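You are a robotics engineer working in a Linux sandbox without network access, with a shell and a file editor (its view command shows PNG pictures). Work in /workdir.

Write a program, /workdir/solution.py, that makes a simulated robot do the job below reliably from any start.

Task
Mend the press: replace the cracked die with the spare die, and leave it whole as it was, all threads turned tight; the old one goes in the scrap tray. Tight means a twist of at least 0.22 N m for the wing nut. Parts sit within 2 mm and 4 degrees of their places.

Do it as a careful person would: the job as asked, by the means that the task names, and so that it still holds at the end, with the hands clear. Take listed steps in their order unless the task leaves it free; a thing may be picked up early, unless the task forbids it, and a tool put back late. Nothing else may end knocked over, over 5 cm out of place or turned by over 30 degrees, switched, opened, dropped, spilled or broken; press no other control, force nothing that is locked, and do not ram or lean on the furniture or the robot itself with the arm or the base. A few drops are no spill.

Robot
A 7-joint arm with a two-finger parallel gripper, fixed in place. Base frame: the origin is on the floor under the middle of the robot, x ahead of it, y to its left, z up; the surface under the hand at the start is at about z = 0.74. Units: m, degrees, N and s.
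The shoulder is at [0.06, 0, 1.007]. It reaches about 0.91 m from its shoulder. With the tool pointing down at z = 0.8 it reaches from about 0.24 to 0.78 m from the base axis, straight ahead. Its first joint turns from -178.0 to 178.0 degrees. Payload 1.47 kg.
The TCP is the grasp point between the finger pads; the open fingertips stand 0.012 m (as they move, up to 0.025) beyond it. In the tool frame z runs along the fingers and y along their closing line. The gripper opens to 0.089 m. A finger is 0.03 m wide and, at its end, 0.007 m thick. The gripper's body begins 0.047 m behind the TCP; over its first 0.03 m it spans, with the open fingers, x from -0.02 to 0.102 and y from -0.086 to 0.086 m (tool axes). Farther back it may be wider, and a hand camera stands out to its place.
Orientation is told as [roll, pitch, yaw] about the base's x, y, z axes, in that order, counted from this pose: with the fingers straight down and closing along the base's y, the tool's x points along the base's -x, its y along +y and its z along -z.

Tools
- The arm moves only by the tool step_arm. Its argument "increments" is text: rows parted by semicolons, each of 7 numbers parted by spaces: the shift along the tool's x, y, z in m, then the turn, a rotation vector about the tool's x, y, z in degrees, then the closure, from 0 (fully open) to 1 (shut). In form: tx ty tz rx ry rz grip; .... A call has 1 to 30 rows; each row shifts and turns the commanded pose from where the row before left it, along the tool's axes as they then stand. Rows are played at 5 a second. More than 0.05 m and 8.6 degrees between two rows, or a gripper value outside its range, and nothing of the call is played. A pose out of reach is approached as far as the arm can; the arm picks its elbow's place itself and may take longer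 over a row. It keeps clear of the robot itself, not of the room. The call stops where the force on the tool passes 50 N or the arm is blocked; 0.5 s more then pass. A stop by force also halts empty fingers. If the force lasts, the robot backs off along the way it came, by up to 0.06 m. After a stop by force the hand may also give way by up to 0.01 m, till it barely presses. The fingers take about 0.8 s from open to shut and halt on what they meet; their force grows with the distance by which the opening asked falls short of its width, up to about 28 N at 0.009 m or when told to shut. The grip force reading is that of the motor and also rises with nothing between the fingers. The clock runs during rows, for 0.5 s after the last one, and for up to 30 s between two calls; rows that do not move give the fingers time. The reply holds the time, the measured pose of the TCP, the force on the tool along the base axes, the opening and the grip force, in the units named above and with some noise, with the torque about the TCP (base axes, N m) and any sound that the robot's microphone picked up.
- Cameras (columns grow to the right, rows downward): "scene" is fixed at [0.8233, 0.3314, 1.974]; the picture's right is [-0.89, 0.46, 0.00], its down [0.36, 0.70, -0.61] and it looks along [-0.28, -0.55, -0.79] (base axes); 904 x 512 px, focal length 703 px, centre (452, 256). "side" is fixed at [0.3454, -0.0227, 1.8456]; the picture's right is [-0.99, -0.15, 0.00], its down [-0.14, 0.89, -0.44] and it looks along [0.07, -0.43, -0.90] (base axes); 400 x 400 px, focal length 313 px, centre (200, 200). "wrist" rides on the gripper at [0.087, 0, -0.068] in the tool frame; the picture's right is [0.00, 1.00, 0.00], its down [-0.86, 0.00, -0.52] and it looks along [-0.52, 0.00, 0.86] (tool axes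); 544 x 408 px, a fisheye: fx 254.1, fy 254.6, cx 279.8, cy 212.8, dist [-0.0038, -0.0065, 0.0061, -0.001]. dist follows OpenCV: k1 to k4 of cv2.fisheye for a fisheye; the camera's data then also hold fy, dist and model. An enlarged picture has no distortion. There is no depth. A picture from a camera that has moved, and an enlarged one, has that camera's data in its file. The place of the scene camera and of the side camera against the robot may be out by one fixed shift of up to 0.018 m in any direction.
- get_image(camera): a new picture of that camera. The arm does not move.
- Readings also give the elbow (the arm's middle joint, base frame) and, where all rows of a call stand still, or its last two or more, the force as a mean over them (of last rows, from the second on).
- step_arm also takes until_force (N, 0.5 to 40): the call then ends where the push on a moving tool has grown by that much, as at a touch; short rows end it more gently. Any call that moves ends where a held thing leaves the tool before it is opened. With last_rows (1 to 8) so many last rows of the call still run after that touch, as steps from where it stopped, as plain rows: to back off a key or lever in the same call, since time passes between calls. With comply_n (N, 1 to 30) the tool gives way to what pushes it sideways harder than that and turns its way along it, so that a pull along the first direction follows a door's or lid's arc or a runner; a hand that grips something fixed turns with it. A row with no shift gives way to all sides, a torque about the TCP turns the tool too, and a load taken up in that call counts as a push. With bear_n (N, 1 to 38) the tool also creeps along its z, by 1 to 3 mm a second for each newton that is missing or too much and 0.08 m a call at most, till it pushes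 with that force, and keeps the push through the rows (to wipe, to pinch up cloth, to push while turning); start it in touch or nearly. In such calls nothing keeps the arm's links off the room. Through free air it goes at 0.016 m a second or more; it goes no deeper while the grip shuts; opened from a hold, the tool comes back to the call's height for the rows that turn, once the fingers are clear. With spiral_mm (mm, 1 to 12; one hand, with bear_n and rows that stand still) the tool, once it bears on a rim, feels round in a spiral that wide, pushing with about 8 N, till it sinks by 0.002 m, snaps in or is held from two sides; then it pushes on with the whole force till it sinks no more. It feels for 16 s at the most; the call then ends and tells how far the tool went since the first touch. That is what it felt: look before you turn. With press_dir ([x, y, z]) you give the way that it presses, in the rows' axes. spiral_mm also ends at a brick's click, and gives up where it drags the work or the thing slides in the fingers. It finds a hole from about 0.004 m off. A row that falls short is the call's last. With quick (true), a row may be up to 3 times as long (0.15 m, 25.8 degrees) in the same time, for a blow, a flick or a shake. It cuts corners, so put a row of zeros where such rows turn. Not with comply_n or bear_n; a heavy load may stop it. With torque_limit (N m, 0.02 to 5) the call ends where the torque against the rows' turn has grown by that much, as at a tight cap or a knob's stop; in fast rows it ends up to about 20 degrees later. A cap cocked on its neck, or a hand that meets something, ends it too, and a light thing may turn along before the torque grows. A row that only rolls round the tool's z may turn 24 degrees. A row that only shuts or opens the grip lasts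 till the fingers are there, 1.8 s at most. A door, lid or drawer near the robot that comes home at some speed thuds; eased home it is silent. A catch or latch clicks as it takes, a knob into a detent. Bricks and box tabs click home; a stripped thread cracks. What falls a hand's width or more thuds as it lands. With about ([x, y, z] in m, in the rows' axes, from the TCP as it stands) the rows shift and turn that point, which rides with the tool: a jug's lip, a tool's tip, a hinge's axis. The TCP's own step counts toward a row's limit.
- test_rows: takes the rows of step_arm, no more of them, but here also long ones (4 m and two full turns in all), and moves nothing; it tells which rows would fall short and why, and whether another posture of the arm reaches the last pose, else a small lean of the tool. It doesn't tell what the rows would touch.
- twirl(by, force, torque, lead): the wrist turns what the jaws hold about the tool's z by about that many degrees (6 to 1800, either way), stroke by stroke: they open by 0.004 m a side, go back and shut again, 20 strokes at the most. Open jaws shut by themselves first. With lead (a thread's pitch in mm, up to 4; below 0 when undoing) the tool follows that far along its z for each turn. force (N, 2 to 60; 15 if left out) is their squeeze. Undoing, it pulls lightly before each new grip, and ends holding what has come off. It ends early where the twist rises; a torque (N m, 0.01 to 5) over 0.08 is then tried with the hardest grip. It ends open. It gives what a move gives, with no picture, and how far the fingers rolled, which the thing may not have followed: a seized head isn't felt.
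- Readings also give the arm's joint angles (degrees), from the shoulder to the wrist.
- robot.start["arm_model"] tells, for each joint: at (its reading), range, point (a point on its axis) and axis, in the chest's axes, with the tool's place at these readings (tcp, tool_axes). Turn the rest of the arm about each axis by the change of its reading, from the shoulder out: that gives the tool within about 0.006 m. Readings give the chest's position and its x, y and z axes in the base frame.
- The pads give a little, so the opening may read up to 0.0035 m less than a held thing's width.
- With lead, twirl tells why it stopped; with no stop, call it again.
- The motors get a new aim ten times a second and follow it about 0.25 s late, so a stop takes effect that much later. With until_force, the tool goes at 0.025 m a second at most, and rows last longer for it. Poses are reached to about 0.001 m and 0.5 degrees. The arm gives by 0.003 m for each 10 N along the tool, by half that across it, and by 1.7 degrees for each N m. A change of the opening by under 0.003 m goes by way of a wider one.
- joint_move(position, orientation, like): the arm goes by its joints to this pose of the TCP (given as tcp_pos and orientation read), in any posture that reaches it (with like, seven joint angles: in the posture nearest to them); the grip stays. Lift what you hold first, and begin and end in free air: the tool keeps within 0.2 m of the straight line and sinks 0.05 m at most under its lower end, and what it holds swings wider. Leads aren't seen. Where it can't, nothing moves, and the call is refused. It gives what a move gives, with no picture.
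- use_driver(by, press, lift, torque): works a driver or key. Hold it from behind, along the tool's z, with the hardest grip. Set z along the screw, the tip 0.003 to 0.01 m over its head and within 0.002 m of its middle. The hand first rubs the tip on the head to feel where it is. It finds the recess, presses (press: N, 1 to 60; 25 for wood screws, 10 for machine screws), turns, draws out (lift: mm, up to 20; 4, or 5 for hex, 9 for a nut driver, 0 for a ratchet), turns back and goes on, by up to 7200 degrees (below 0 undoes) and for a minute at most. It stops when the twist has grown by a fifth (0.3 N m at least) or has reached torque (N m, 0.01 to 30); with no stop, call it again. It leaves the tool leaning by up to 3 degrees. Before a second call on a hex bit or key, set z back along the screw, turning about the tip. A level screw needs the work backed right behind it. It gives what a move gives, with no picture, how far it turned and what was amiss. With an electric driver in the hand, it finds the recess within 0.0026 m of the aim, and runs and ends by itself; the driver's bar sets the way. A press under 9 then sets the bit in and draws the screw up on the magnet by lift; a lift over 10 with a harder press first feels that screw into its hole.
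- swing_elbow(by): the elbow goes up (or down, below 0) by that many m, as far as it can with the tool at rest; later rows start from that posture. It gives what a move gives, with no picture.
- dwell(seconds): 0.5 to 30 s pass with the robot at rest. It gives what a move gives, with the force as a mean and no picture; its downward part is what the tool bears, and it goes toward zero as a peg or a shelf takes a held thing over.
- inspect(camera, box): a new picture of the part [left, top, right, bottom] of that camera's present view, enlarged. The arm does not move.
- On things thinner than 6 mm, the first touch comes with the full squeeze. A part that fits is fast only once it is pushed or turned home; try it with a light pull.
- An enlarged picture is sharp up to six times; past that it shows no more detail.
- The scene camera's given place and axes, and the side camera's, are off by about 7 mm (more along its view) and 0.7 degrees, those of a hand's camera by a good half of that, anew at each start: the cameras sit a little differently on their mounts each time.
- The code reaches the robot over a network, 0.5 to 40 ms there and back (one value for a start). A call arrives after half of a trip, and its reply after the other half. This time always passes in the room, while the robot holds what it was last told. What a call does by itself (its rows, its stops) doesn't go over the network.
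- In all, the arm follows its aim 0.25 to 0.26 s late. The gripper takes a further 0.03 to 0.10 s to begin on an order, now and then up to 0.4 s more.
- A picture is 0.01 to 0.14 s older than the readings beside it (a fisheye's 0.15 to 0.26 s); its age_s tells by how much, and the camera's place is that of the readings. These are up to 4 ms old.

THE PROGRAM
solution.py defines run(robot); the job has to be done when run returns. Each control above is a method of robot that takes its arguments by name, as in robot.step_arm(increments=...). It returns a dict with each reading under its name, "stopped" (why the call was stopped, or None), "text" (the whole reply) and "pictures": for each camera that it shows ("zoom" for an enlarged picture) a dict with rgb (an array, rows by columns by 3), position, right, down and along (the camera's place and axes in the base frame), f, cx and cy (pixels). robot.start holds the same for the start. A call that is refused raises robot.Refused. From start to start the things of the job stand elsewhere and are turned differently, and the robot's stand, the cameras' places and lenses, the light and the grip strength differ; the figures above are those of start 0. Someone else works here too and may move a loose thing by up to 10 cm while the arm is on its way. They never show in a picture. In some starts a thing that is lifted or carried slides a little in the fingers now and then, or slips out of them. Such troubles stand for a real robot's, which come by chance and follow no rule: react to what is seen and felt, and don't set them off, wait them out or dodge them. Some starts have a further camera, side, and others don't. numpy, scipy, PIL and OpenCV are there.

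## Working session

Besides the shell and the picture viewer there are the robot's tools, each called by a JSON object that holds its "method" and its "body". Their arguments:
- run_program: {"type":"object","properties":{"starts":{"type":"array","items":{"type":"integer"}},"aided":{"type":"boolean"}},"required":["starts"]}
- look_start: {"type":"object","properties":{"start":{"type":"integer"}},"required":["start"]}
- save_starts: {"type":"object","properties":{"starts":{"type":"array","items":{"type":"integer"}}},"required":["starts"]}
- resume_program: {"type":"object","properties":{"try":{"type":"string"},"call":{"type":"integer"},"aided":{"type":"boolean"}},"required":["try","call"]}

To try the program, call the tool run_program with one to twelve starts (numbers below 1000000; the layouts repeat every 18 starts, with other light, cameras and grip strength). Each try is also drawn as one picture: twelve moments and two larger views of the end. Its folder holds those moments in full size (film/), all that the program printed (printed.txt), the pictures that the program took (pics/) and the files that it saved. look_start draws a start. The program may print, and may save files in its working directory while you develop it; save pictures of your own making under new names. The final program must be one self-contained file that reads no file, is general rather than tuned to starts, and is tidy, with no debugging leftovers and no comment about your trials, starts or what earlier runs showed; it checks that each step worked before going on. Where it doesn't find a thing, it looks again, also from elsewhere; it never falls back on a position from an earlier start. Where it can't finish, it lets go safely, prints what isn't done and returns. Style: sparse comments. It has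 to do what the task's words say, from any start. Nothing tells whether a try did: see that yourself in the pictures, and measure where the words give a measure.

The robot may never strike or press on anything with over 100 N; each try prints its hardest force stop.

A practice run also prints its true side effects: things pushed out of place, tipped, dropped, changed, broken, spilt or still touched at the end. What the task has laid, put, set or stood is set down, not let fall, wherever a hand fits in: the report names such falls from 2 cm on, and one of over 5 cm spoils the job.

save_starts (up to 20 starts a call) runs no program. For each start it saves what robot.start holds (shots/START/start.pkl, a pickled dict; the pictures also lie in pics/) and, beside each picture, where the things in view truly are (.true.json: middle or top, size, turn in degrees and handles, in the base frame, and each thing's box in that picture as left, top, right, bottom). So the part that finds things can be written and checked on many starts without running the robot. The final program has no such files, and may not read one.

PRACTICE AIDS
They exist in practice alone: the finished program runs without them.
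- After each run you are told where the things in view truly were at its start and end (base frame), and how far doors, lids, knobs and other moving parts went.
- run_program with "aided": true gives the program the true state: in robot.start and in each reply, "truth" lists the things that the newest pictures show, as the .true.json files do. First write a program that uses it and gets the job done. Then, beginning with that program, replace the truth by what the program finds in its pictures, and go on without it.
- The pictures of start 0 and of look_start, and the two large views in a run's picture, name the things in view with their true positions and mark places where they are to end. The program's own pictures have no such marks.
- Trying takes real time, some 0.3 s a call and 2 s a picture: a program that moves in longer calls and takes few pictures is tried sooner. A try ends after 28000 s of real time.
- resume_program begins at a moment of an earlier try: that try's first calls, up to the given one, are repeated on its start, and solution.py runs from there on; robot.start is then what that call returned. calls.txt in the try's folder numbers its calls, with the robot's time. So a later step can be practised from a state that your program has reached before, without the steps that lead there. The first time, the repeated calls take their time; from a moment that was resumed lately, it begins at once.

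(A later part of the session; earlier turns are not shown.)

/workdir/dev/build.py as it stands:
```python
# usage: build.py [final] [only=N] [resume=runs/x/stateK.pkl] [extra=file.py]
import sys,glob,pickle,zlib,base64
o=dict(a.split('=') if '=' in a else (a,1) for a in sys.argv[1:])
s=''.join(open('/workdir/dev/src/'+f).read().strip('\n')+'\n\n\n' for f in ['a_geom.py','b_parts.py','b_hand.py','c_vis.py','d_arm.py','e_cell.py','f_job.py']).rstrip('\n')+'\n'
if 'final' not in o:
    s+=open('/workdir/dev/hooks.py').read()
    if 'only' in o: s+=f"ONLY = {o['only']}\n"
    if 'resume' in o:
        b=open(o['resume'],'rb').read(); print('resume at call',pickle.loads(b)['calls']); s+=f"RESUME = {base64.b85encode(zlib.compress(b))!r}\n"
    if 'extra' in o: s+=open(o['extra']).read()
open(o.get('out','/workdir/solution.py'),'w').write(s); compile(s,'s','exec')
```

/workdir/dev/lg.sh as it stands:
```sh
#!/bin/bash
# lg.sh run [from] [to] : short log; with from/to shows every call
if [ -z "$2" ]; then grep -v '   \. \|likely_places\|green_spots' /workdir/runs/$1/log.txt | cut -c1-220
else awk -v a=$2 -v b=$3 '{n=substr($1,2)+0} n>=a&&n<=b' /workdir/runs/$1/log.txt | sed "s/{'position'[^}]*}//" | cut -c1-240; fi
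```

{"method": "run_program", "body": {"starts": [212,213,214,215,216,217,218,219,220,221,222,223]}}

```text
start 212: the program ran to its end; ended at 924 s after 609 calls; force stops 0; side effects: none; picture: runs/031_start212/film.png
truly, at the start (base frame, m): spare die middle [0.517, -0.319, 0.751], turned 18.0 degrees; brass barrel middle [0.438, -0.445, 0.862], turned -135.0 degrees; press bridge middle [0.438, -0.445, 0.936], turned -135.0 degrees; wing nut middle [0.481, -0.403, 0.929], turned -135.0 degrees; wing nut middle [0.396, -0.488, 0.929], turned -135.0 degrees; scrap tray top [0.279, -0.598, 0.744], turned -135.0 degrees
truly, at the end (base frame, m): spare die middle [0.438, -0.445, 0.815], turned -15.0 degrees; brass barrel middle [0.438, -0.445, 0.862], turned -131.0 degrees; press bridge middle [0.438, -0.444, 0.936], turned -135.0 degrees; wing nut middle [0.481, -0.403, 0.929], turned 4.0 degrees; wing nut middle [0.396, -0.487, 0.929], turned -171.0 degrees; cracked die middle [0.279, -0.6, 0.755], turned -120.0 degrees; scrap tray top [0.279, -0.598, 0.744], turned -135.0 degrees; press stand middle [0.438, -0.445, 0.836], turned -135.0 degrees; scrap tray middle [0.279, -0.598, 0.755], turned -135.0 degrees
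The press is mended.

start 213: the program ran to its end; ended at 927 s after 617 calls; force stops 0; side effects: none; picture: runs/031_start213/film.png
truly, at the start (base frame, m): spare die middle [0.165, -0.377, 0.751], turned -139.0 degrees; brass barrel middle [0.368, -0.516, 0.862], turned -135.0 degrees; press bridge middle [0.368, -0.516, 0.936], turned -135.0 degrees; wing nut middle [0.41, -0.474, 0.929], turned -135.0 degrees; wing nut middle [0.325, -0.559, 0.929], turned -135.0 degrees; scrap tray top [0.208, -0.668, 0.744], turned -135.0 degrees; press stand middle [0.368, -0.516, 0.836], turned -135.0 degrees
truly, at the end (base frame, m): spare die middle [0.367, -0.517, 0.815], turned 165.0 degrees; brass barrel middle [0.367, -0.517, 0.862], turned -136.0 degrees; press bridge middle [0.367, -0.517, 0.936], turned -135.0 degrees; wing nut middle [0.41, -0.474, 0.929], turned -177.0 degrees; wing nut middle [0.325, -0.558, 0.929], turned -178.0 degrees; cracked die middle [0.208, -0.668, 0.755], turned -120.0 degrees; scrap tray top [0.208, -0.668, 0.744], turned -135.0 degrees; press stand middle [0.367, -0.516, 0.836], turned -135.0 degrees; scrap tray middle [0.208, -0.668, 0.755], turned -135.0 degrees
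The press is mended.

start 214: the program ran to its end; ended at 953 s after 627 calls; force stops 0; side effects: none; picture: runs/031_start214/film.png
truly, at the start (base frame, m): spare die middle [0.438, -0.119, 0.751], turned 55.0 degrees; brass barrel middle [0.438, -0.375, 0.862], turned -135.0 degrees; press bridge middle [0.438, -0.375, 0.936], turned -135.0 degrees; wing nut middle [0.481, -0.332, 0.929], turned -135.0 degrees; wing nut middle [0.396, -0.417, 0.929], turned -135.0 degrees; scrap tray top [0.279, -0.527, 0.744], turned -135.0 degrees; press stand middle [0.438, -0.375, 0.836], turned -135.0 degrees; scrap tray middle [0.279, -0.527, 0.755], turned -135.0 degrees
truly, at the end (base frame, m): spare die middle [0.437, -0.374, 0.815], turned 106.0 degrees; brass barrel middle [0.437, -0.374, 0.862], turned -136.0 degrees; press bridge middle [0.437, -0.374, 0.936], turned -135.0 degrees; wing nut middle [0.48, -0.332, 0.929], turned -177.0 degrees; wing nut middle [0.395, -0.416, 0.929], turned -170.0 degrees; cracked die middle [0.279, -0.527, 0.755], turned 120.0 degrees; scrap tray top [0.279, -0.527, 0.744], turned -135.0 degrees; press stand middle [0.437, -0.374, 0.836], turned -135.0 degrees; scrap tray middle [0.279, -0.527, 0.755], turned -135.0 degrees
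The press is mended.

start 215: the program ran to its end; ended at 948 s after 619 calls; force stops 0; side effects: none; picture: runs/031_start215/film.png
truly, at the start (base frame, m): spare die middle [0.282, -0.371, 0.751], turned 62.0 degrees; brass barrel middle [0.332, -0.552, 0.862], turned -135.0 degrees; press bridge middle [0.332, -0.552, 0.936], turned -135.0 degrees; wing nut middle [0.375, -0.509, 0.929], turned -135.0 degrees; wing nut middle [0.29, -0.594, 0.929], turned -135.0 degrees; scrap tray top [0.173, -0.704, 0.744], turned -135.0 degrees
truly, at the end (base frame, m): spare die middle [0.332, -0.552, 0.815], turned -76.0 degrees; brass barrel middle [0.332, -0.552, 0.862], turned -135.0 degrees; press bridge middle [0.332, -0.552, 0.936], turned -135.0 degrees; wing nut middle [0.374, -0.509, 0.929], turned -177.0 degrees; wing nut middle [0.289, -0.594, 0.929], turned -176.0 degrees; cracked die middle [0.174, -0.705, 0.755], turned -120.0 degrees; scrap tray top [0.173, -0.704, 0.744], turned -135.0 degrees; press stand middle [0.332, -0.551, 0.836], turned -135.0 degrees; scrap tray middle [0.173, -0.704, 0.755], turned -135.0 degrees
The press is mended.

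start 216: the program ran to its end; ended at 934 s after 617 calls; force stops 0; side effects: none; picture: runs/031_start216/film.png
truly, at the start (base frame, m): spare die middle [0.519, -0.54, 0.751], turned -83.0 degrees; brass barrel middle [0.332, -0.481, 0.862], turned -135.0 degrees; press bridge middle [0.332, -0.481, 0.936], turned -135.0 degrees; wing nut middle [0.375, -0.438, 0.929], turned -135.0 degrees; wing nut middle [0.29, -0.523, 0.929], turned -135.0 degrees; scrap tray top [0.173, -0.633, 0.744], turned -135.0 degrees; scrap tray middle [0.173, -0.633, 0.755], turned -135.0 degrees; press stand middle [0.332, -0.481, 0.836], turned -135.0 degrees
truly, at the end (base frame, m): spare die middle [0.332, -0.481, 0.815], turned -135.0 degrees; brass barrel middle [0.333, -0.481, 0.862], turned -135.0 degrees; press bridge middle [0.332, -0.481, 0.936], turned -135.0 degrees; wing nut middle [0.374, -0.438, 0.929], turned -180.0 degrees; wing nut middle [0.289, -0.523, 0.929], turned -175.0 degrees; cracked die middle [0.173, -0.633, 0.755], turned -120.0 degrees; scrap tray top [0.173, -0.633, 0.744], turned -135.0 degrees; press stand middle [0.332, -0.481, 0.836], turned -135.0 degrees; scrap tray middle [0.173, -0.633, 0.755], turned -135.0 degrees
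The press is mended.

start 217: the program ran to its end; ended at 973 s after 627 calls; force stops 0; side effects: none; picture: runs/031_start217/film.png
truly, at the start (base frame, m): spare die middle [0.618, -0.457, 0.751], turned 43.0 degrees; brass barrel middle [0.438, -0.516, 0.862], turned -135.0 degrees; press bridge middle [0.438, -0.516, 0.936], turned -135.0 degrees; wing nut middle [0.481, -0.474, 0.929], turned -135.0 degrees; wing nut middle [0.396, -0.559, 0.929], turned -135.0 degrees; scrap tray top [0.279, -0.668, 0.744], turned -135.0 degrees
truly, at the end (base frame, m): spare die middle [0.436, -0.515, 0.815], turned -15.0 degrees; brass barrel middle [0.436, -0.514, 0.862], turned -134.0 degrees; press bridge middle [0.436, -0.515, 0.936], turned -135.0 degrees; wing nut middle [0.479, -0.473, 0.929], turned -177.0 degrees; wing nut middle [0.394, -0.558, 0.929], turned -172.0 degrees; cracked die middle [0.28, -0.669, 0.755], turned -120.0 degrees; scrap tray top [0.279, -0.668, 0.744], turned -135.0 degrees; press stand middle [0.436, -0.515, 0.836], turned -135.0 degrees; scrap tray middle [0.279, -0.668, 0.755], turned -135.0 degrees
The press is mended.

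start 218: the program ran to its end; ended at 955 s after 646 calls; force stops 0; side effects: none; picture: runs/031_start218/film.png
truly, at the start (base frame, m): spare die middle [0.487, -0.262, 0.751], turned 121.0 degrees; brass barrel middle [0.403, -0.41, 0.862], turned -135.0 degrees; press bridge middle [0.403, -0.41, 0.936], turned -135.0 degrees; wing nut middle [0.445, -0.368, 0.929], turned -135.0 degrees; wing nut middle [0.361, -0.453, 0.929], turned -135.0 degrees; scrap tray top [0.244, -0.562, 0.744], turned -135.0 degrees
truly, at the end (base frame, m): spare die middle [0.402, -0.41, 0.815], turned 105.0 degrees; brass barrel middle [0.402, -0.41, 0.862], turned -135.0 degrees; press bridge middle [0.402, -0.41, 0.936], turned -136.0 degrees; wing nut middle [0.445, -0.367, 0.929], turned -2.0 degrees; wing nut middle [0.36, -0.452, 0.929], turned -176.0 degrees; cracked die middle [0.245, -0.563, 0.755], turned -120.0 degrees; scrap tray top [0.244, -0.562, 0.744], turned -135.0 degrees; press stand middle [0.402, -0.41, 0.836], turned -135.0 degrees; scrap tray middle [0.244, -0.562, 0.755], turned -135.0 degrees
The press is mended.

start 219: the program ran to its end; ended at 1054 s after 663 calls; force stops 0; side effects: none; picture: runs/031_start219/film.png
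truly, at the start (base frame, m): spare die middle [0.467, -0.307, 0.751], turned 22.0 degrees; brass barrel middle [0.474, -0.481, 0.862], turned -135.0 degrees; press bridge middle [0.474, -0.481, 0.936], turned -135.0 degrees; wing nut middle [0.516, -0.439, 0.929], turned -135.0 degrees; wing nut middle [0.431, -0.523, 0.929], turned -135.0 degrees; scrap tray top [0.315, -0.633, 0.744], turned -135.0 degrees; press stand middle [0.474, -0.481, 0.836], turned -135.0 degrees; scrap tray middle [0.315, -0.633, 0.755], turned -135.0 degrees
truly, at the end (base frame, m): spare die middle [0.472, -0.48, 0.815], turned -16.0 degrees; brass barrel middle [0.473, -0.48, 0.862], turned -131.0 degrees; press bridge middle [0.473, -0.48, 0.936], turned -135.0 degrees; wing nut middle [0.515, -0.438, 0.929], turned 3.0 degrees; wing nut middle [0.43, -0.522, 0.929], turned -174.0 degrees; cracked die middle [0.315, -0.633, 0.755], turned -120.0 degrees; scrap tray top [0.315, -0.633, 0.744], turned -135.0 degrees; press stand middle [0.473, -0.48, 0.836], turned -135.0 degrees; scrap tray middle [0.315, -0.633, 0.755], turned -135.0 degrees
Setback: the held thing left the tool
Setback: stopped in row 5: the held thing left the tool
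The press is mended.

start 220: the program ran to its end; ended at 1377 s after 820 calls; force stops 0; side effects: none; picture: runs/031_start220/film.png
truly, at the start (base frame, m): spare die middle [0.51, -0.311, 0.751], turned -116.0 degrees; brass barrel middle [0.368, -0.446, 0.862], turned -135.0 degrees; press bridge middle [0.368, -0.446, 0.936], turned -135.0 degrees; wing nut middle [0.41, -0.403, 0.929], turned -135.0 degrees; wing nut middle [0.325, -0.488, 0.929], turned -135.0 degrees; cracked die middle [0.368, -0.446, 0.815], turned -135.0 degrees; scrap tray top [0.208, -0.598, 0.744], turned -135.0 degrees
truly, at the end (base frame, m): spare die middle [0.367, -0.445, 0.815], turned 164.0 degrees; brass barrel middle [0.367, -0.446, 0.862], turned -136.0 degrees; press bridge middle [0.367, -0.445, 0.936], turned -135.0 degrees; wing nut middle [0.409, -0.403, 0.929], turned 170.0 degrees; wing nut middle [0.324, -0.488, 0.929], turned 6.0 degrees; cracked die middle [0.207, -0.6, 0.755], turned -120.0 degrees; scrap tray top [0.208, -0.598, 0.744], turned -135.0 degrees; press stand middle [0.367, -0.445, 0.836], turned -135.0 degrees; scrap tray middle [0.208, -0.598, 0.755], turned -135.0 degrees
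Setback: the part has slipped
Setback: stopped in row 1: the held thing left the tool
Setback: the first wing nut is not where it should be
Setback: the first wing nut is not where it should be
Setback: the part has slipped
Setback: stopped in row 1: the held thing left the tool
Setback: the second wing nut is not where it should be
The press is mended.

start 221: the program ran to its end; ended at 1002 s after 627 calls; force stops 0; side effects: none; picture: runs/031_start221/film.png
truly, at the start (base frame, m): spare die middle [0.692, -0.288, 0.751], turned 108.0 degrees; brass barrel middle [0.474, -0.41, 0.862], turned -135.0 degrees; press bridge middle [0.474, -0.41, 0.936], turned -135.0 degrees; wing nut middle [0.516, -0.368, 0.929], turned -135.0 degrees; wing nut middle [0.431, -0.453, 0.929], turned -135.0 degrees; scrap tray top [0.315, -0.562, 0.744], turned -135.0 degrees
truly, at the end (base frame, m): spare die middle [0.473, -0.41, 0.815], turned 44.0 degrees; brass barrel middle [0.474, -0.41, 0.862], turned -135.0 degrees; press bridge middle [0.474, -0.41, 0.936], turned -135.0 degrees; wing nut middle [0.516, -0.367, 0.929], turned 175.0 degrees; wing nut middle [0.431, -0.452, 0.929], turned -171.0 degrees; cracked die middle [0.314, -0.562, 0.755], turned 120.0 degrees; scrap tray top [0.315, -0.562, 0.744], turned -135.0 degrees; press stand middle [0.473, -0.41, 0.836], turned -135.0 degrees; scrap tray middle [0.315, -0.562, 0.755], turned -135.0 degrees
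Setback: the held thing left the tool
The press is mended.

start 222: the program ran to its end; ended at 943 s after 611 calls; force stops 0; side effects: none; picture: runs/031_start222/film.png
truly, at the start (base frame, m): spare die middle [0.493, -0.294, 0.751], turned 43.0 degrees; brass barrel middle [0.368, -0.446, 0.862], turned -135.0 degrees; press bridge middle [0.368, -0.446, 0.936], turned -135.0 degrees; wing nut middle [0.41, -0.403, 0.929], turned -135.0 degrees; wing nut middle [0.325, -0.488, 0.929], turned -135.0 degrees; cracked die middle [0.368, -0.446, 0.815], turned -135.0 degrees; scrap tray top [0.208, -0.598, 0.744], turned -135.0 degrees; press stand middle [0.368, -0.446, 0.836], turned -135.0 degrees
truly, at the end (base frame, m): spare die middle [0.367, -0.444, 0.815], turned -16.0 degrees; brass barrel middle [0.367, -0.444, 0.862], turned -135.0 degrees; press bridge middle [0.367, -0.445, 0.936], turned -135.0 degrees; wing nut middle [0.41, -0.403, 0.929], turned 179.0 degrees; wing nut middle [0.325, -0.487, 0.929], turned -172.0 degrees; cracked die middle [0.209, -0.597, 0.755], turned -120.0 degrees; scrap tray top [0.208, -0.598, 0.744], turned -135.0 degrees; press stand middle [0.367, -0.445, 0.836], turned -135.0 degrees; scrap tray middle [0.208, -0.598, 0.755], turned -135.0 degrees
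The press is mended.

start 223: the program ran to its end; ended at 1011 s after 600 calls; force stops 0; side effects: none; picture: runs/031_start223/film.png
truly, at the start (base frame, m): spare die middle [0.442, 0.239, 0.751], turned -84.0 degrees; brass barrel middle [0.525, 0.045, 0.862], turned -90.0 degrees; press bridge middle [0.525, 0.045, 0.936], turned -90.0 degrees; wing nut middle [0.525, 0.105, 0.929], turned -90.0 degrees; wing nut middle [0.525, -0.015, 0.929], turned -90.0 degrees; scrap tray top [0.52, -0.175, 0.744], turned -90.0 degrees
truly, at the end (base frame, m): spare die middle [0.525, 0.045, 0.815], turned -29.0 degrees; brass barrel middle [0.524, 0.045, 0.862], turned -90.0 degrees; press bridge middle [0.524, 0.045, 0.936], turned -90.0 degrees; wing nut middle [0.566, 0.244, 0.751], turned -150.0 degrees; wing nut middle [0.675, 0.035, 0.751], turned 120.0 degrees; cracked die middle [0.52, -0.175, 0.755], turned -179.0 degrees; scrap tray top [0.52, -0.175, 0.744], turned -90.0 degrees; press stand middle [0.524, 0.045, 0.836], turned -90.0 degrees; scrap tray middle [0.52, -0.175, 0.755], turned -90.0 degrees
Setback: the part has slipped
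Setback: the held thing left the tool
Setback: the first wing nut is not where it should be
Setback: the part has slipped
Setback: stopped in row 1: the held thing left the tool
Setback: stopped in row 7: the held thing left the tool
Not done: the first wing nut is not on the press; the second wing nut is not on the press
```

```bash
cd /workdir; head -c 1500 runs/031_start223/calls.txt; echo; wc -l runs/031_start223/calls.txt; tail -150 runs/031_start223/calls.txt | cut -c1-170; ls runs/031_start223/pics | wc -l
```

```text
1 3.6 s joint_move
2 4.5 s step_arm
3 4.5 s get_image
4 9.8 s joint_move
5 10.8 s step_arm
6 10.8 s get_image
7 10.8 s inspect
8 14.0 s joint_move
9 14.9 s step_arm
10 15.0 s get_image
11 15.0 s inspect
12 17.8 s joint_move
13 18.7 s step_arm
14 18.8 s get_image
15 18.8 s inspect
16 22.0 s step_arm
17 24.9 s joint_move
18 25.9 s step_arm
19 28.0 s step_arm
20 28.7 s step_arm
21 30.1 s step_arm
22 33.1 s joint_move
23 34.0 s step_arm
24 34.0 s inspect
25 37.1 s joint_move
26 38.0 s step_arm
27 38.0 s inspect
28 41.1 s joint_move
29 42.0 s step_arm
30 42.0 s inspect
31 43.7 s get_image
32 52.1 s joint_move
33 53.1 s step_arm
34 53.1 s inspect
35 56.1 s joint_move
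36 57.1 s step_arm
37 57.1 s inspect
38 60.1 s joint_move
39 61.1 s step_arm
40 61.1 s inspect
41 62.7 s get_image
42 64.1 s step_arm
43 68.6 s joint_move
44 69.8 s step_arm
45 69.8 s inspect
46 70.8 s step_arm
47 72.7 s step_arm
48 74.1 s step_arm
49 74.8 s step_arm
50 77.8 s step_arm
51 78.9 s step_arm
52 80.2 s step_arm
53 83.3 s step_arm
54 87.0 s step_arm
55 88.2 s step_arm
56 89.5 s step_arm
57 91.9 s step_arm
58 94.8 s step_arm
59 96.0 s step_arm
60 97.3 s step_arm
61 99.4 s step_arm
62 102.4 s step_arm
63 103.5 s step_arm
64 104.9 s step_arm
65 107.2 s step_arm
66 110.1 s step_arm
67 111.3 s step_arm
68 112.6 s step_arm
69 114.9 s step_arm
70 117.8 s step_arm
71 119.0 s step_arm
72 120.3 s step_arm
73 122.6 s step_arm
74 125.6 s step_arm
75 126.7 s step_arm
76 128.1 s step_arm
77 130.3 s step_arm
78 134.1 s ste
599 runs/031_start223/calls.txt
450 786.6 s joint_move
451 789.1 s step_arm
452 789.1 s inspect
453 790.1 s step_arm
454 792.5 s step_arm
455 793.8 s step_arm
456 795.5 s step_arm
457 798.6 s step_arm
458 803.2 s joint_move
459 805.6 s step_arm
460 805.6 s inspect
461 806.5 s step_arm
462 808.6 s step_arm
463 811.2 s step_arm
464 812.3 s step_arm
465 813.6 s step_arm
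466 813.7 s inspect
467 815.2 s step_arm
468 817.6 s step_arm
469 820.5 s joint_move
470 822.8 s step_arm
471 822.9 s inspect
472 823.8 s step_arm
473 826.0 s step_arm
474 826.9 s step_arm
475 828.2 s step_arm
476 830.0 s step_arm
477 832.5 s step_arm
478 834.0 s dwell
479 836.3 s step_arm
480 837.3 s step_arm
481 840.4 s joint_move
482 841.3 s step_arm
483 841.3 s get_image
484 844.4 s joint_move
485 845.3 s step_arm
486 845.4 s get_image
487 848.4 s joint_move
488 849.4 s step_arm
489 849.4 s get_image
490 856.0 s joint_move
491 857.0 s step_arm
492 857.0 s inspect
493 860.0 s joint_move
494 861.0 s step_arm
495 861.0 s inspect
496 864.0 s joint_move
497 865.0 s step_arm
498 865.0 s inspect
499 881.4 s get_image
500 882.9 s step_arm
501 883.6 s step_arm
502 886.8 s joint_move
503 889.1 s step_arm
504 889.2 s inspect
505 890.1 s step_arm
506 892.3 s step_arm
507 893.2 s step_arm
508 894.6 s step_arm
509 896.3 s step_arm
510 899.2 s step_arm
511 901.3 s joint_move
512 903.6 s step_arm
513 903.6 s inspect
514 904.5 s step_arm
515 906.6 s step_arm
516 908.8 s step_arm
517 909.9 s step_arm
518 911.2 s step_arm
519 911.3 s inspect
520 912.5 s step_arm
521 913.4 s step_arm
522 913.4 s inspect
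523 914.9 s step_arm
524 917.1 s step_arm
525 918.0 s step_arm
526 919.3 s step_arm
527 921.1 s step_arm
528 922.6 s step_arm
529 922.7 s inspect
530 923.5 s step_arm
531 925.7 s step_arm
532 927.7 s step_arm
533 928.8 s step_arm
534 930.2 s step_arm
535 930.2 s inspect
536 931.8 s step_arm
537 932.8 s step_arm
538 932.8 s inspect
539 934.3 s step_arm
540 936.5 s step_arm
541 937.4 s step_arm
542 938.4 s step_arm
543 939.7 s step_arm
544 941.4 s step_arm
545 942.9 s step_arm
546 942.9 s inspect
547 943.8 s step_arm
548 945.9 s step_arm
549 948.0 s step_arm
550 949.1 s step_arm
551 950.5 s step_arm
552 950.5 s inspect
553 952.1 s step_arm
554 953.1 s step_arm
555 953.1 s inspect
556 954.5 s step_arm
557 956.7 s step_arm
558 957.6 s step_arm
559 959.2 s step_arm
560 960.9 s step_arm
561 962.4 s step_arm
562 962.4 s inspect
563 963.3 s step_arm
564 965.5 s step_arm
565 967.6 s step_arm
566 968.7 s step_arm
567 970.0 s step_arm
568 970.1 s inspect
569 971.7 s step_arm
570 972.6 s step_arm
571 972.7 s inspect
572 974.1 s step_arm
573 976.3 s step_arm
574 977.6 s step_arm
575 979.3 s step_arm
576 980.9 s step_arm
577 981.0 s inspect
578 982.0 s step_arm
579 984.1 s step_arm
580 986.4 s step_arm
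581 987.7 s step_arm
582 989.1 s step_arm
583 989.1 s inspect
584 990.8 s step_arm
585 991.7 s step_arm
586 991.8 s inspect
587 993.2 s step_arm
588 995.4 s step_arm
589 996.7 s step_arm
590 998.4 s step_arm
591 1000.0 s step_arm
592 1000.0 s inspect
593 1000.8 s step_arm
594 1003.0 s step_arm
595 1005.1 s step_arm
596 1006.3 s step_arm
597 1007.6 s step_arm
598 1007.6 s inspect
599 1010.8 s step_arm
204
```

View /workdir/runs/031_start223/film.png

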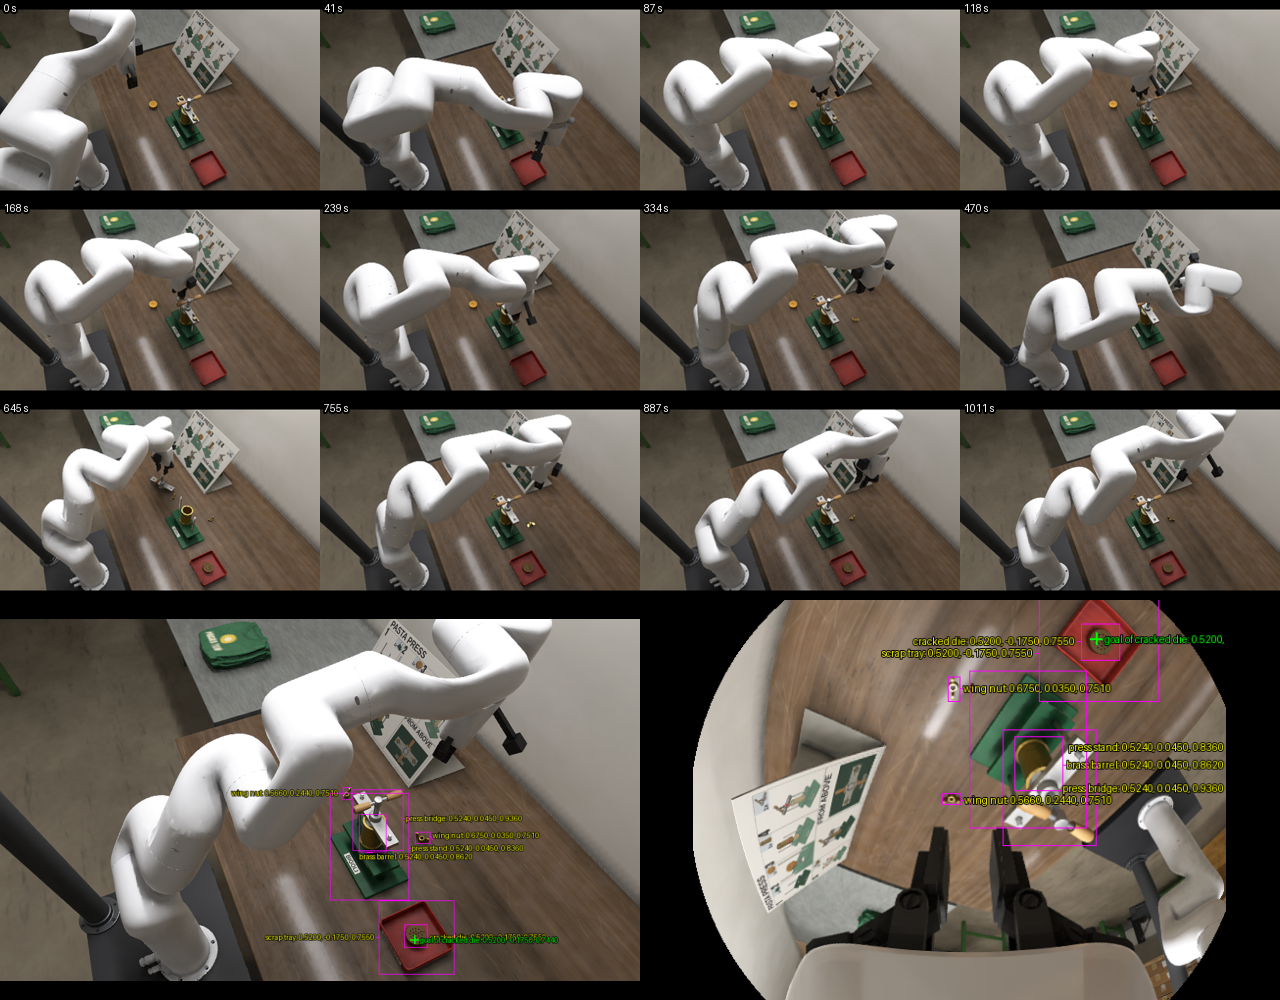

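```bash
cd /workdir; python3 dev/build.py; cat dev/why.py; cat dev/env.py
```

```text
exec(open('/workdir/dev/env.py').read())
import re,time,inspect
def log(*a): pass
src=open('/workdir/dev/src/f_job.py').read()
body=src[src.index('    def risk('):src.index('    def choose(')]
n=[0]
def rep(m): n[0]+=1; return f'return -{n[0]}'
body=re.sub('return np.inf',rep,body).replace('def risk','def why').replace("if bite < 2 or q is None or self.arm.joints(hover) is None or norm","if bite<2: return -10\n        if q is None: return -11\n        if self.arm.joints(hover) is None: return -12\n        if norm")
exec('class W:\n'+body); Job.why=W.why
def last(run):
    s=[(int(m.group(1)),m.group(2),m.group(3)) for l in open(f'/workdir/runs/{run}/log.txt') if (m:=re.match(r'\[\d+ \d+\] ===== (\d+) (\S+) (.*)',l))]
    k,_,name=[x for x in s if x[1]=='clear_away'][-1]; j=offline(run,k); return j,[p for p in j.parts if p.name==name][0]
if __name__=='__main__':
  for n_ in (151,155,156,160):
    j,p=last(f'029_start{n_}')
    print(n_,p.name,apply(inv(j.stand.pose),p.centre())*1000,'axis',inv(j.stand.pose)[:3,:3]@p.pose[:3,2],'out',norm(level(p.centre()-j.arm.shoulder)).round(2))
    for k in range(2):
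        G=j.grasps(p); w=[j.why(t,wd,p,p.pose) for c,t,wd in G]
        print('  ',len(G),sorted(Counter(int(x) if x<0 else 0 for x in w).items()))
        j.missing.update({x:None for x in (j.bridge,j.barrel,*j.nuts) if x is not p})
import subprocess,os,time
subprocess.run(['python3','/workdir/dev/build.py','out=/tmp/dev_sol.py']); os.chdir('/tmp')
exec(compile(open('/tmp/dev_sol.py').read(),'/tmp/dev_sol.py','exec')); exec(open('/workdir/dev/tools.py').read())
def log(*a): print(*a)
```

{"method": "run_program", "body": {"starts": [223,220], "aided": true}}

```text
start 223: the program ran to its end; ended at 1251 s after 785 calls; force stops 0; side effects: none; picture: runs/032_start223/film.png
truly, at the start (base frame, m): spare die middle [0.442, 0.239, 0.751], turned -84.0 degrees; brass barrel middle [0.525, 0.045, 0.862], turned -90.0 degrees; press bridge middle [0.525, 0.045, 0.936], turned -90.0 degrees; wing nut middle [0.525, 0.105, 0.929], turned -90.0 degrees; wing nut middle [0.525, -0.015, 0.929], turned -90.0 degrees; scrap tray top [0.52, -0.175, 0.744], turned -90.0 degrees
truly, at the end (base frame, m): spare die middle [0.524, 0.045, 0.815], turned -30.0 degrees; brass barrel middle [0.524, 0.045, 0.862], turned -91.0 degrees; press bridge middle [0.524, 0.044, 0.936], turned -90.0 degrees; wing nut middle [0.524, 0.105, 0.929], turned -132.0 degrees; wing nut middle [0.523, -0.015, 0.929], turned 54.0 degrees; cracked die middle [0.521, -0.175, 0.755], turned 180.0 degrees; scrap tray top [0.52, -0.175, 0.744], turned -90.0 degrees; press stand middle [0.524, 0.045, 0.836], turned -90.0 degrees; scrap tray middle [0.52, -0.175, 0.755], turned -90.0 degrees
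end [] 4 785 1251.0

start 220: the program ran to its end; ended at 1194 s after 765 calls; force stops 0; side effects: none; picture: runs/032_start220/film.png
truly, at the start (base frame, m): spare die middle [0.51, -0.311, 0.751], turned -116.0 degrees; brass barrel middle [0.368, -0.446, 0.862], turned -135.0 degrees; press bridge middle [0.368, -0.446, 0.936], turned -135.0 degrees; wing nut middle [0.41, -0.403, 0.929], turned -135.0 degrees; wing nut middle [0.325, -0.488, 0.929], turned -135.0 degrees; cracked die middle [0.368, -0.446, 0.815], turned -135.0 degrees; scrap tray top [0.208, -0.598, 0.744], turned -135.0 degrees
truly, at the end (base frame, m): spare die middle [0.367, -0.445, 0.815], turned 45.0 degrees; brass barrel middle [0.367, -0.445, 0.862], turned -135.0 degrees; press bridge middle [0.367, -0.445, 0.936], turned -135.0 degrees; wing nut middle [0.409, -0.403, 0.929], turned 180.0 degrees; wing nut middle [0.324, -0.487, 0.929], turned -170.0 degrees; cracked die middle [0.208, -0.597, 0.755], turned -120.0 degrees; scrap tray top [0.208, -0.598, 0.744], turned -135.0 degrees; press stand middle [0.367, -0.445, 0.836], turned -135.0 degrees; scrap tray middle [0.208, -0.598, 0.755], turned -135.0 degrees
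end [] 5 765 1193.8
```

```bash
cd /workdir; ls runs/031_start223/pics | tail -60 | tr '\n' ' '; echo; cat dev/tools.py; cat dev/mont.py; dev/lg.sh 032_start223 | grep -v 'settle\|twist\|sight ' | cut -c1-200 | tail -70
```

```text
497_wrist.json 497_wrist.png 502_zoom.json 502_zoom.png 511_zoom.json 511_zoom.png 517_zoom.json 517_zoom.png 522_zoom.json 522_zoom.png 535_wrist.json 535_wrist.png 538_wrist.json 538_wrist.png 541_wrist.json 541_wrist.png 544_zoom.json 544_zoom.png 547_zoom.json 547_zoom.png 550_zoom.json 550_zoom.png 551_wrist.json 551_wrist.png 557_zoom.json 557_zoom.png 566_zoom.json 566_zoom.png 572_zoom.json 572_zoom.png 575_zoom.json 575_zoom.png 582_zoom.json 582_zoom.png 588_zoom.json 588_zoom.png 591_zoom.json 591_zoom.png 600_zoom.json 600_zoom.png 606_zoom.json 606_zoom.png 609_zoom.json 609_zoom.png 616_zoom.json 616_zoom.png 622_zoom.json 622_zoom.png 625_zoom.json 625_zoom.png 631_zoom.json 631_zoom.png 638_zoom.json 638_zoom.png 641_zoom.json 641_zoom.png 647_zoom.json 647_zoom.png 653_zoom.json 653_zoom.png 
import pickle, json, glob, os
from PIL import Image, ImageDraw
NOMR=np.array([[0,1,0],[-0.8556,0,-0.5178],[-0.5178,0,0.8556]]).T
NOM=pose([0.0866,0,-0.0674],NOMR)
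def ortho(R):
    u,_,v=np.linalg.svd(R); return u@v
NOM[:3,:3]=ortho(NOMR)
def load(f,mount=None):
    d=pickle.load(open(f,'rb')); pic=d['pic']; l=d['last']
    C=ortho(np.array([pic[k] for k in ('right','down','along')]).T)
    tool=pose(l['tcp_pos'],C@NOM[:3,:3].T)
    v=View(pic,tool,l['opening']); v.given=v.camera; v.camera=tool@(NOM if mount is None else mount); v.truth=d['truth']; v.name=f
    return v
def tr(v,name): return [t for t in v.truth if t['name']==name]
def overlay(v,items,k=2,others=(),reach=None,crop=None):
    im=Image.fromarray(v.rgb).resize((v.rgb.shape[1]*k,v.rgb.shape[0]*k),Image.BICUBIC); dr=ImageDraw.Draw(im)
    for shape,T in items:
        P,t=v.edges(shape,T,others)
        if not len(P): continue
        px,n=v.trace(P,t,T); off,cl=v.match(px,n,2)
        for p,o,c in zip((px+0.5)*k-0.5,off,cl):
            col=(0,255,255) if c>0.3 and abs(o)<1 else (255,0,255) if c>0.3 else (0,0,255)
            dr.ellipse([p[0]-1,p[1]-1,p[0]+1,p[1]+1],fill=col)
    return im.crop([c*k for c in crop]) if crop else im
def sheet(ims,cols,out='/tmp/m.png',w=None):
    if w: ims=[i.resize((w,int(i.height*w/i.width)),Image.LANCZOS) for i in ims]
    W=max(i.width for i in ims);H=max(i.height for i in ims)
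    M=Image.new('RGB',(W*cols,H*((len(ims)+cols-1)//cols)))
    for i,im in enumerate(ims): M.paste(im,(W*(i%cols),H*(i//cols)))
    M.save(out)
np.set_printoptions(precision=2,suppress=True,linewidth=160)
def views(run):
    out=[]
    with open(f'/workdir/runs/{run}/views.pkl','rb') as f:
        while True:
            try: d=pickle.load(f)
            except EOFError: return out
            v=View({**d['lens'],'rgb':cv2.imdecode(d['png'],1)},d['tool'],d['opening']); v.camera=d['camera']; v.truth=d['truth']; v.call=d['call']; v.state=d['state']; out.append(v)
def offline(run,step=None,state_=None):
    class Rb: start=pickle.load(open('/workdir/shots/0/start.pkl','rb')); Refused=Exception
    j=Job(Rb); Dev.job=j
    d=pickle.load(open(f'/workdir/runs/{run}/state{step}.pkl','rb')); restore(j,d)
    if state_: restore(j,{**state_,'survey':d['survey']})
    return j
import sys,pickle
from PIL import Image, ImageDraw
# usage: mont.py out cols width files...
out,cols,w=sys.argv[1],int(sys.argv[2]),int(sys.argv[3]); fs=sys.argv[4:]
ims=[]
for f in fs:
    im=Image.fromarray(pickle.load(open(f,'rb'))['pic']['rgb']) if f.endswith('pkl') else Image.open(f).convert('RGB')
    im=im.resize((w,int(im.height*w/im.width)),Image.LANCZOS); ImageDraw.Draw(im).text((3,3),f.split('/')[-1],fill=(255,255,0)); ims.append(im)
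h=max(i.height for i in ims); M=Image.new('RGB',(w*cols,h*((len(ims)+cols-1)//cols)))
for i,im in enumerate(ims): M.paste(im,(w*(i%cols),h*(i//cols)))
M.save(out)
[335 554] ===== 12 find first wing nut
[353 583] recognise first wing nut [777.36 -25.61 751.9 ] 0.69 tilt 0 (17.8s) [0.64 0.64 0.64 0.47 0.51 0.64 0.47 0.47]
[354 583] find first wing nut [778.12 -21.37 750.75] yaw -177.0 tilt 0.0 | err [ 0.12 -0.37 -0.25] yaw 0.0 truetilt 0 (19.2s) [0.64 0.64 0.64 0.47 0.51 0.64 0.47 0.47]
[354 583] ===== 13 put_on first wing nut
[354 583] choose first wing nut None (0.0s) []
[354 583] choose first wing nut (3, 'lean', 10, 'w', 0.004, 'tcp', array([ 3.63, -0.  , 38.58]), array([778.12, -21.37, 739.9 ]), -177, 0) (0.1s) []
[364 616] choose first wing nut (3, 'lean', 10, 'w', 0.004, 'tcp', array([ 3.84,  0.03, 37.6 ]), array([674.45,  24.71, 739.9 ]), -60, 0) (0.6s) []
[368 624] sight_held first wing nut True [673.28  23.52 797.69] yaw -59.9 tilt 0.7 | err [ 0.28 -0.48 -0.31] yaw 0.1 truetilt 0 inhand [-3.09  0.01 38.42] [ 10.71  -0.1  -56.29] (0.1s) [0.57 0.71]
[374 632] ===== 14 put_on first wing nut
[374 632] choose first wing nut None (0.0s) []
[374 632] choose first wing nut (-60, 'lean', 10, 'w', 0.004, 'tcp', array([ 3.63, -0.  , 38.58]), array([674.08,  25.41, 739.9 ]), -60, 0) (0.1s) []
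[384 650] choose first wing nut (-60, 'lean', 10, 'w', 0.004, 'tcp', array([ 4.13, -0.  , 38.8 ]), array([674.45,  24.71, 739.9 ]), -60, 0) (0.3s) []
[386 651] sight_held first wing nut True [673.7   25.84 802.19] yaw -59.7 tilt 0.9 | err [ 0.7  -0.16  1.19] yaw 0.3 truetilt 0 inhand [ 2.23 -0.01 38.03] [ -8.9    0.03 -56.61] (0.1s) [0.3  0.74]
[392 658] ===== 15 put_on first wing nut
[392 658] choose first wing nut None (0.0s) []
[392 658] choose first wing nut (-60, 'lean', 10, 'w', 0.004, 'tcp', array([ 3.63,  0.  , 38.58]), array([674.63,  24.86, 739.9 ]), -60, 0) (0.1s) []
[399 667] choose first wing nut (-60, 'lean', 10, 'w', 0.004, 'tcp', array([ 3.72, -0.  , 38.1 ]), array([674.45,  24.71, 739.9 ]), -60, 0) (0.3s) []
[401 669] sight_held first wing nut True [673.69  24.01 801.9 ] yaw -59.7 tilt 0.1 | err [ 0.69  0.01 -0.1 ] yaw 0.3 truetilt 1 inhand [ 2.65 -0.   38.17] [ -9.95  -0.01 -56.43] (0.3s) [0.59 0.55 0.49
[407 677] ===== 16 put_on first wing nut
[407 677] choose first wing nut None (0.0s) []
[407 677] choose first wing nut (-60, 'lean', 10, 'w', 0.004, 'tcp', array([ 3.63, -0.  , 38.58]), array([674.06,  24.79, 739.9 ]), -60, 0) (0.1s) []
[414 685]       SLID first wing nut [ 3.43  0.32 23.61] [0.673, 0.025, 0.751] 0
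[414 685] choose first wing nut (-60, 'lean', 10, 'w', 0.004, 'tcp', array([ 4.37,  0.03, 38.8 ]), array([674.45,  24.71, 739.9 ]), -60, 0) (0.3s) []
[415 687]       SLID first wing nut [ 3.17  0.39 23.15] [0.673, 0.025, 0.751] 0
[415 687] TROUBLE put_on stopped in row 1: the held thing left the tool < put_on set_down carry travel move play
[416 688]       SLID first wing nut [ 3.72  0.16 23.16] [0.673, 0.025, 0.751] 0
[417 691] ===== 17 find first wing nut
[436 721] recognise first wing nut [677.5   24.65 751.9 ] 0.66 tilt 0 (16.5s) [0.72 0.72 0.63 0.72 0.62 0.55 0.55 0.72]
[437 721] find first wing nut [673.16  24.15 750.75] yaw -59.4 tilt 0.0 | err [ 0.16 -0.85 -0.25] yaw 0.6 truetilt 0 (17.7s) [0.72 0.72 0.63 0.72 0.62 0.55 0.55 0.72]
[437 721] ===== 18 put_on first wing nut
[437 721] choose first wing nut None (0.0s) []
[437 721] choose first wing nut (-59, 'lean', 10, 'w', 0.004, 'tcp', array([ 3.63, -0.  , 38.58]), array([673.16,  24.15, 739.9 ]), -59, 0) (0.1s) []
[446 751] choose first wing nut (-60, 'lean', 10, 'w', 0.004, 'tcp', array([ 3.63, -0.03, 38.4 ]), array([674.45,  24.71, 739.9 ]), -60, 0) (0.3s) []
[448 753] sight_held first wing nut True [674.65  24.37 802.56] yaw -59.8 tilt 1.0 | err [ 0.65 -0.63  1.56] yaw 0.2 truetilt 1 inhand [ 3.04  0.15 37.12] [ -9.08  -0.32 -56.58] (0.1s) [0.33 0.72]
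[449 754]       SLID first wing nut [-1.3   0.33  1.55] [0.673, 0.026, 0.801] 1
[454 760] ===== 19 put_on first wing nut
[454 760] choose first wing nut None (0.0s) []
[454 760] choose first wing nut (-60, 'lean', 10, 'w', 0.004, 'tcp', array([ 3.63,  0.  , 38.58]), array([673.83,  25.7 , 739.9 ]), -60, 0) (0.1s) []
[461 770]       SLID first wing nut [ 8.31  3.36 22.53] [0.674, 0.02, 0.751] 0
[461 770] TROUBLE put_on the part has slipped < put_on lift feel play check_hold
[462 771]       SLID first wing nut [ 8.23  3.53 22.65] [0.674, 0.02, 0.751] 0
[463 772] TROUBLE recover stopped in row 1: the held thing left the tool < recover feel play
[465 776] ===== 20 find first wing nut
[484 807] recognise first wing nut [678.52  21.45 751.9 ] 0.66 tilt 0 (17.8s) [0.71 0.71 0.63 0.62 0.55 0.55 0.62 0.71]
[485 807] find first wing nut [674.42  19.75 750.75] yaw -61.9 tilt 0.0 | err [ 0.42 -0.25 -0.25] yaw 0.1 truetilt 0 (19.0s) [0.71 0.71 0.63 0.62 0.55 0.55 0.62 0.71]
[485 807] ===== 21 put_on first wing nut
[485 807] choose first wing nut None (0.0s) []
[485 807] choose first wing nut (-62, 'lean', 10, 'w', 0.004, 'tcp', array([ 3.63,  0.  , 38.58]), array([674.42,  19.75, 739.9 ]), -62, 0) (0.1s) []
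[495 839] choose first wing nut (-62, 'lean', 10, 'w', 0.004, 'tcp', array([ 3.69, -0.01, 39.3 ]), array([474.45, 244.71, 739.9 ]), 0, 0) (0.3s) []
[499 846] sight_held first wing nut True [472.83 242.72 803.43] yaw -0.1 tilt 1.4 | err [ 0.83 -0.28  1.43] yaw -0.1 truetilt 1 inhand [ 2.55 -0.18 37.96] [ -8.74   0.53 -56.63] (0.1s) [0.23 0.79]
[505 853] ===== 22 put_on first wing nut
[505 853] choose first wing nut (0, 'lean', 0, 'w', 0.004, 'tcp', array([-0. , -0. , 38.9]), array([524.27, -15.29, 917.9 ]), -90, 0) (0.4s) []
[516 868] sight_held first wing nut True [523.05 -15.43 961.55] yaw -89.9 tilt 0.3 | err [ 0.05  0.57 -0.45] yaw 0.1 truetilt 0 inhand [-0.15  0.02 38.8 ] [  0.   -0.1 -57.3] (0.1s) [0.82 0.72]
[525 880] comes_up False () 7.29 (0.0s) []
[575 974] ===== 23 put_on second wing nut
[575 974] choose second wing nut (30, 'lean', 0, 'w', 0.004, 'tcp', array([-0. ,  0. , 38.9]), array([524.11, 104.87, 917.9 ]), 90, 0) (0.4s) []
[589 993] sight_held second wing nut True [523.57 103.84 961.25] yaw 90.0 tilt 0.1 | err [ 0.57 -0.16  0.25] yaw -0.0 truetilt 1 inhand [-0.47 -0.1  39.3 ] [ -0.1   0.  -57.3] (0.1s) [0.74 0.67]
[599 1009] comes_up False () 6.92 (0.0s) []
[645 1097] ===== 24 tighten second wing nut
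[649 1101] choose second wing nut (-62, 'lean', 0, 'w', 0.004, 'tcp', array([-0. ,  0. , 38.9]), array([524.61, 104.57, 918.  ]), 118, 0) (0.1s) []
[667 1121] ===== 25 tighten first wing nut
[671 1125] choose first wing nut (-61, 'lean', 0, 'w', 0.004, 'tcp', array([ 0. ,  0. , 38.9]), array([524.06, -15.43, 918.  ]), -61, 0) (0.1s) []
[691 1149] ===== 26 tighten second wing nut
[695 1153] choose second wing nut (87, 'lean', 0, 'w', 0.004, 'tcp', array([ 0. ,  0. , 38.9]), array([524.12, 104.9 , 917.89]), 87, 0) (0.1s) []
[712 1170] ===== 27 tighten first wing nut
[716 1175] choose first wing nut (88, 'lean', 0, 'w', 0.004, 'tcp', array([-0. ,  0. , 38.9]), array([523.43, -15.05, 917.89]), -92, 0) (0.1s) []
[741 1201] ===== 28 tighten second wing nut
[745 1206] choose second wing nut (56, 'lean', 0, 'w', 0.004, 'tcp', array([ 0. ,  0. , 38.9]), array([523.94, 104.76, 917.78]), 56, 0) (0.1s) []
[765 1228] ===== 29 tighten first wing nut
[769 1232] choose first wing nut (58, 'lean', 0, 'w', 0.004, 'tcp', array([-0. ,  0. , 38.9]), array([523.33, -15.41, 917.79]), -122, 0) (0.1s) []
```

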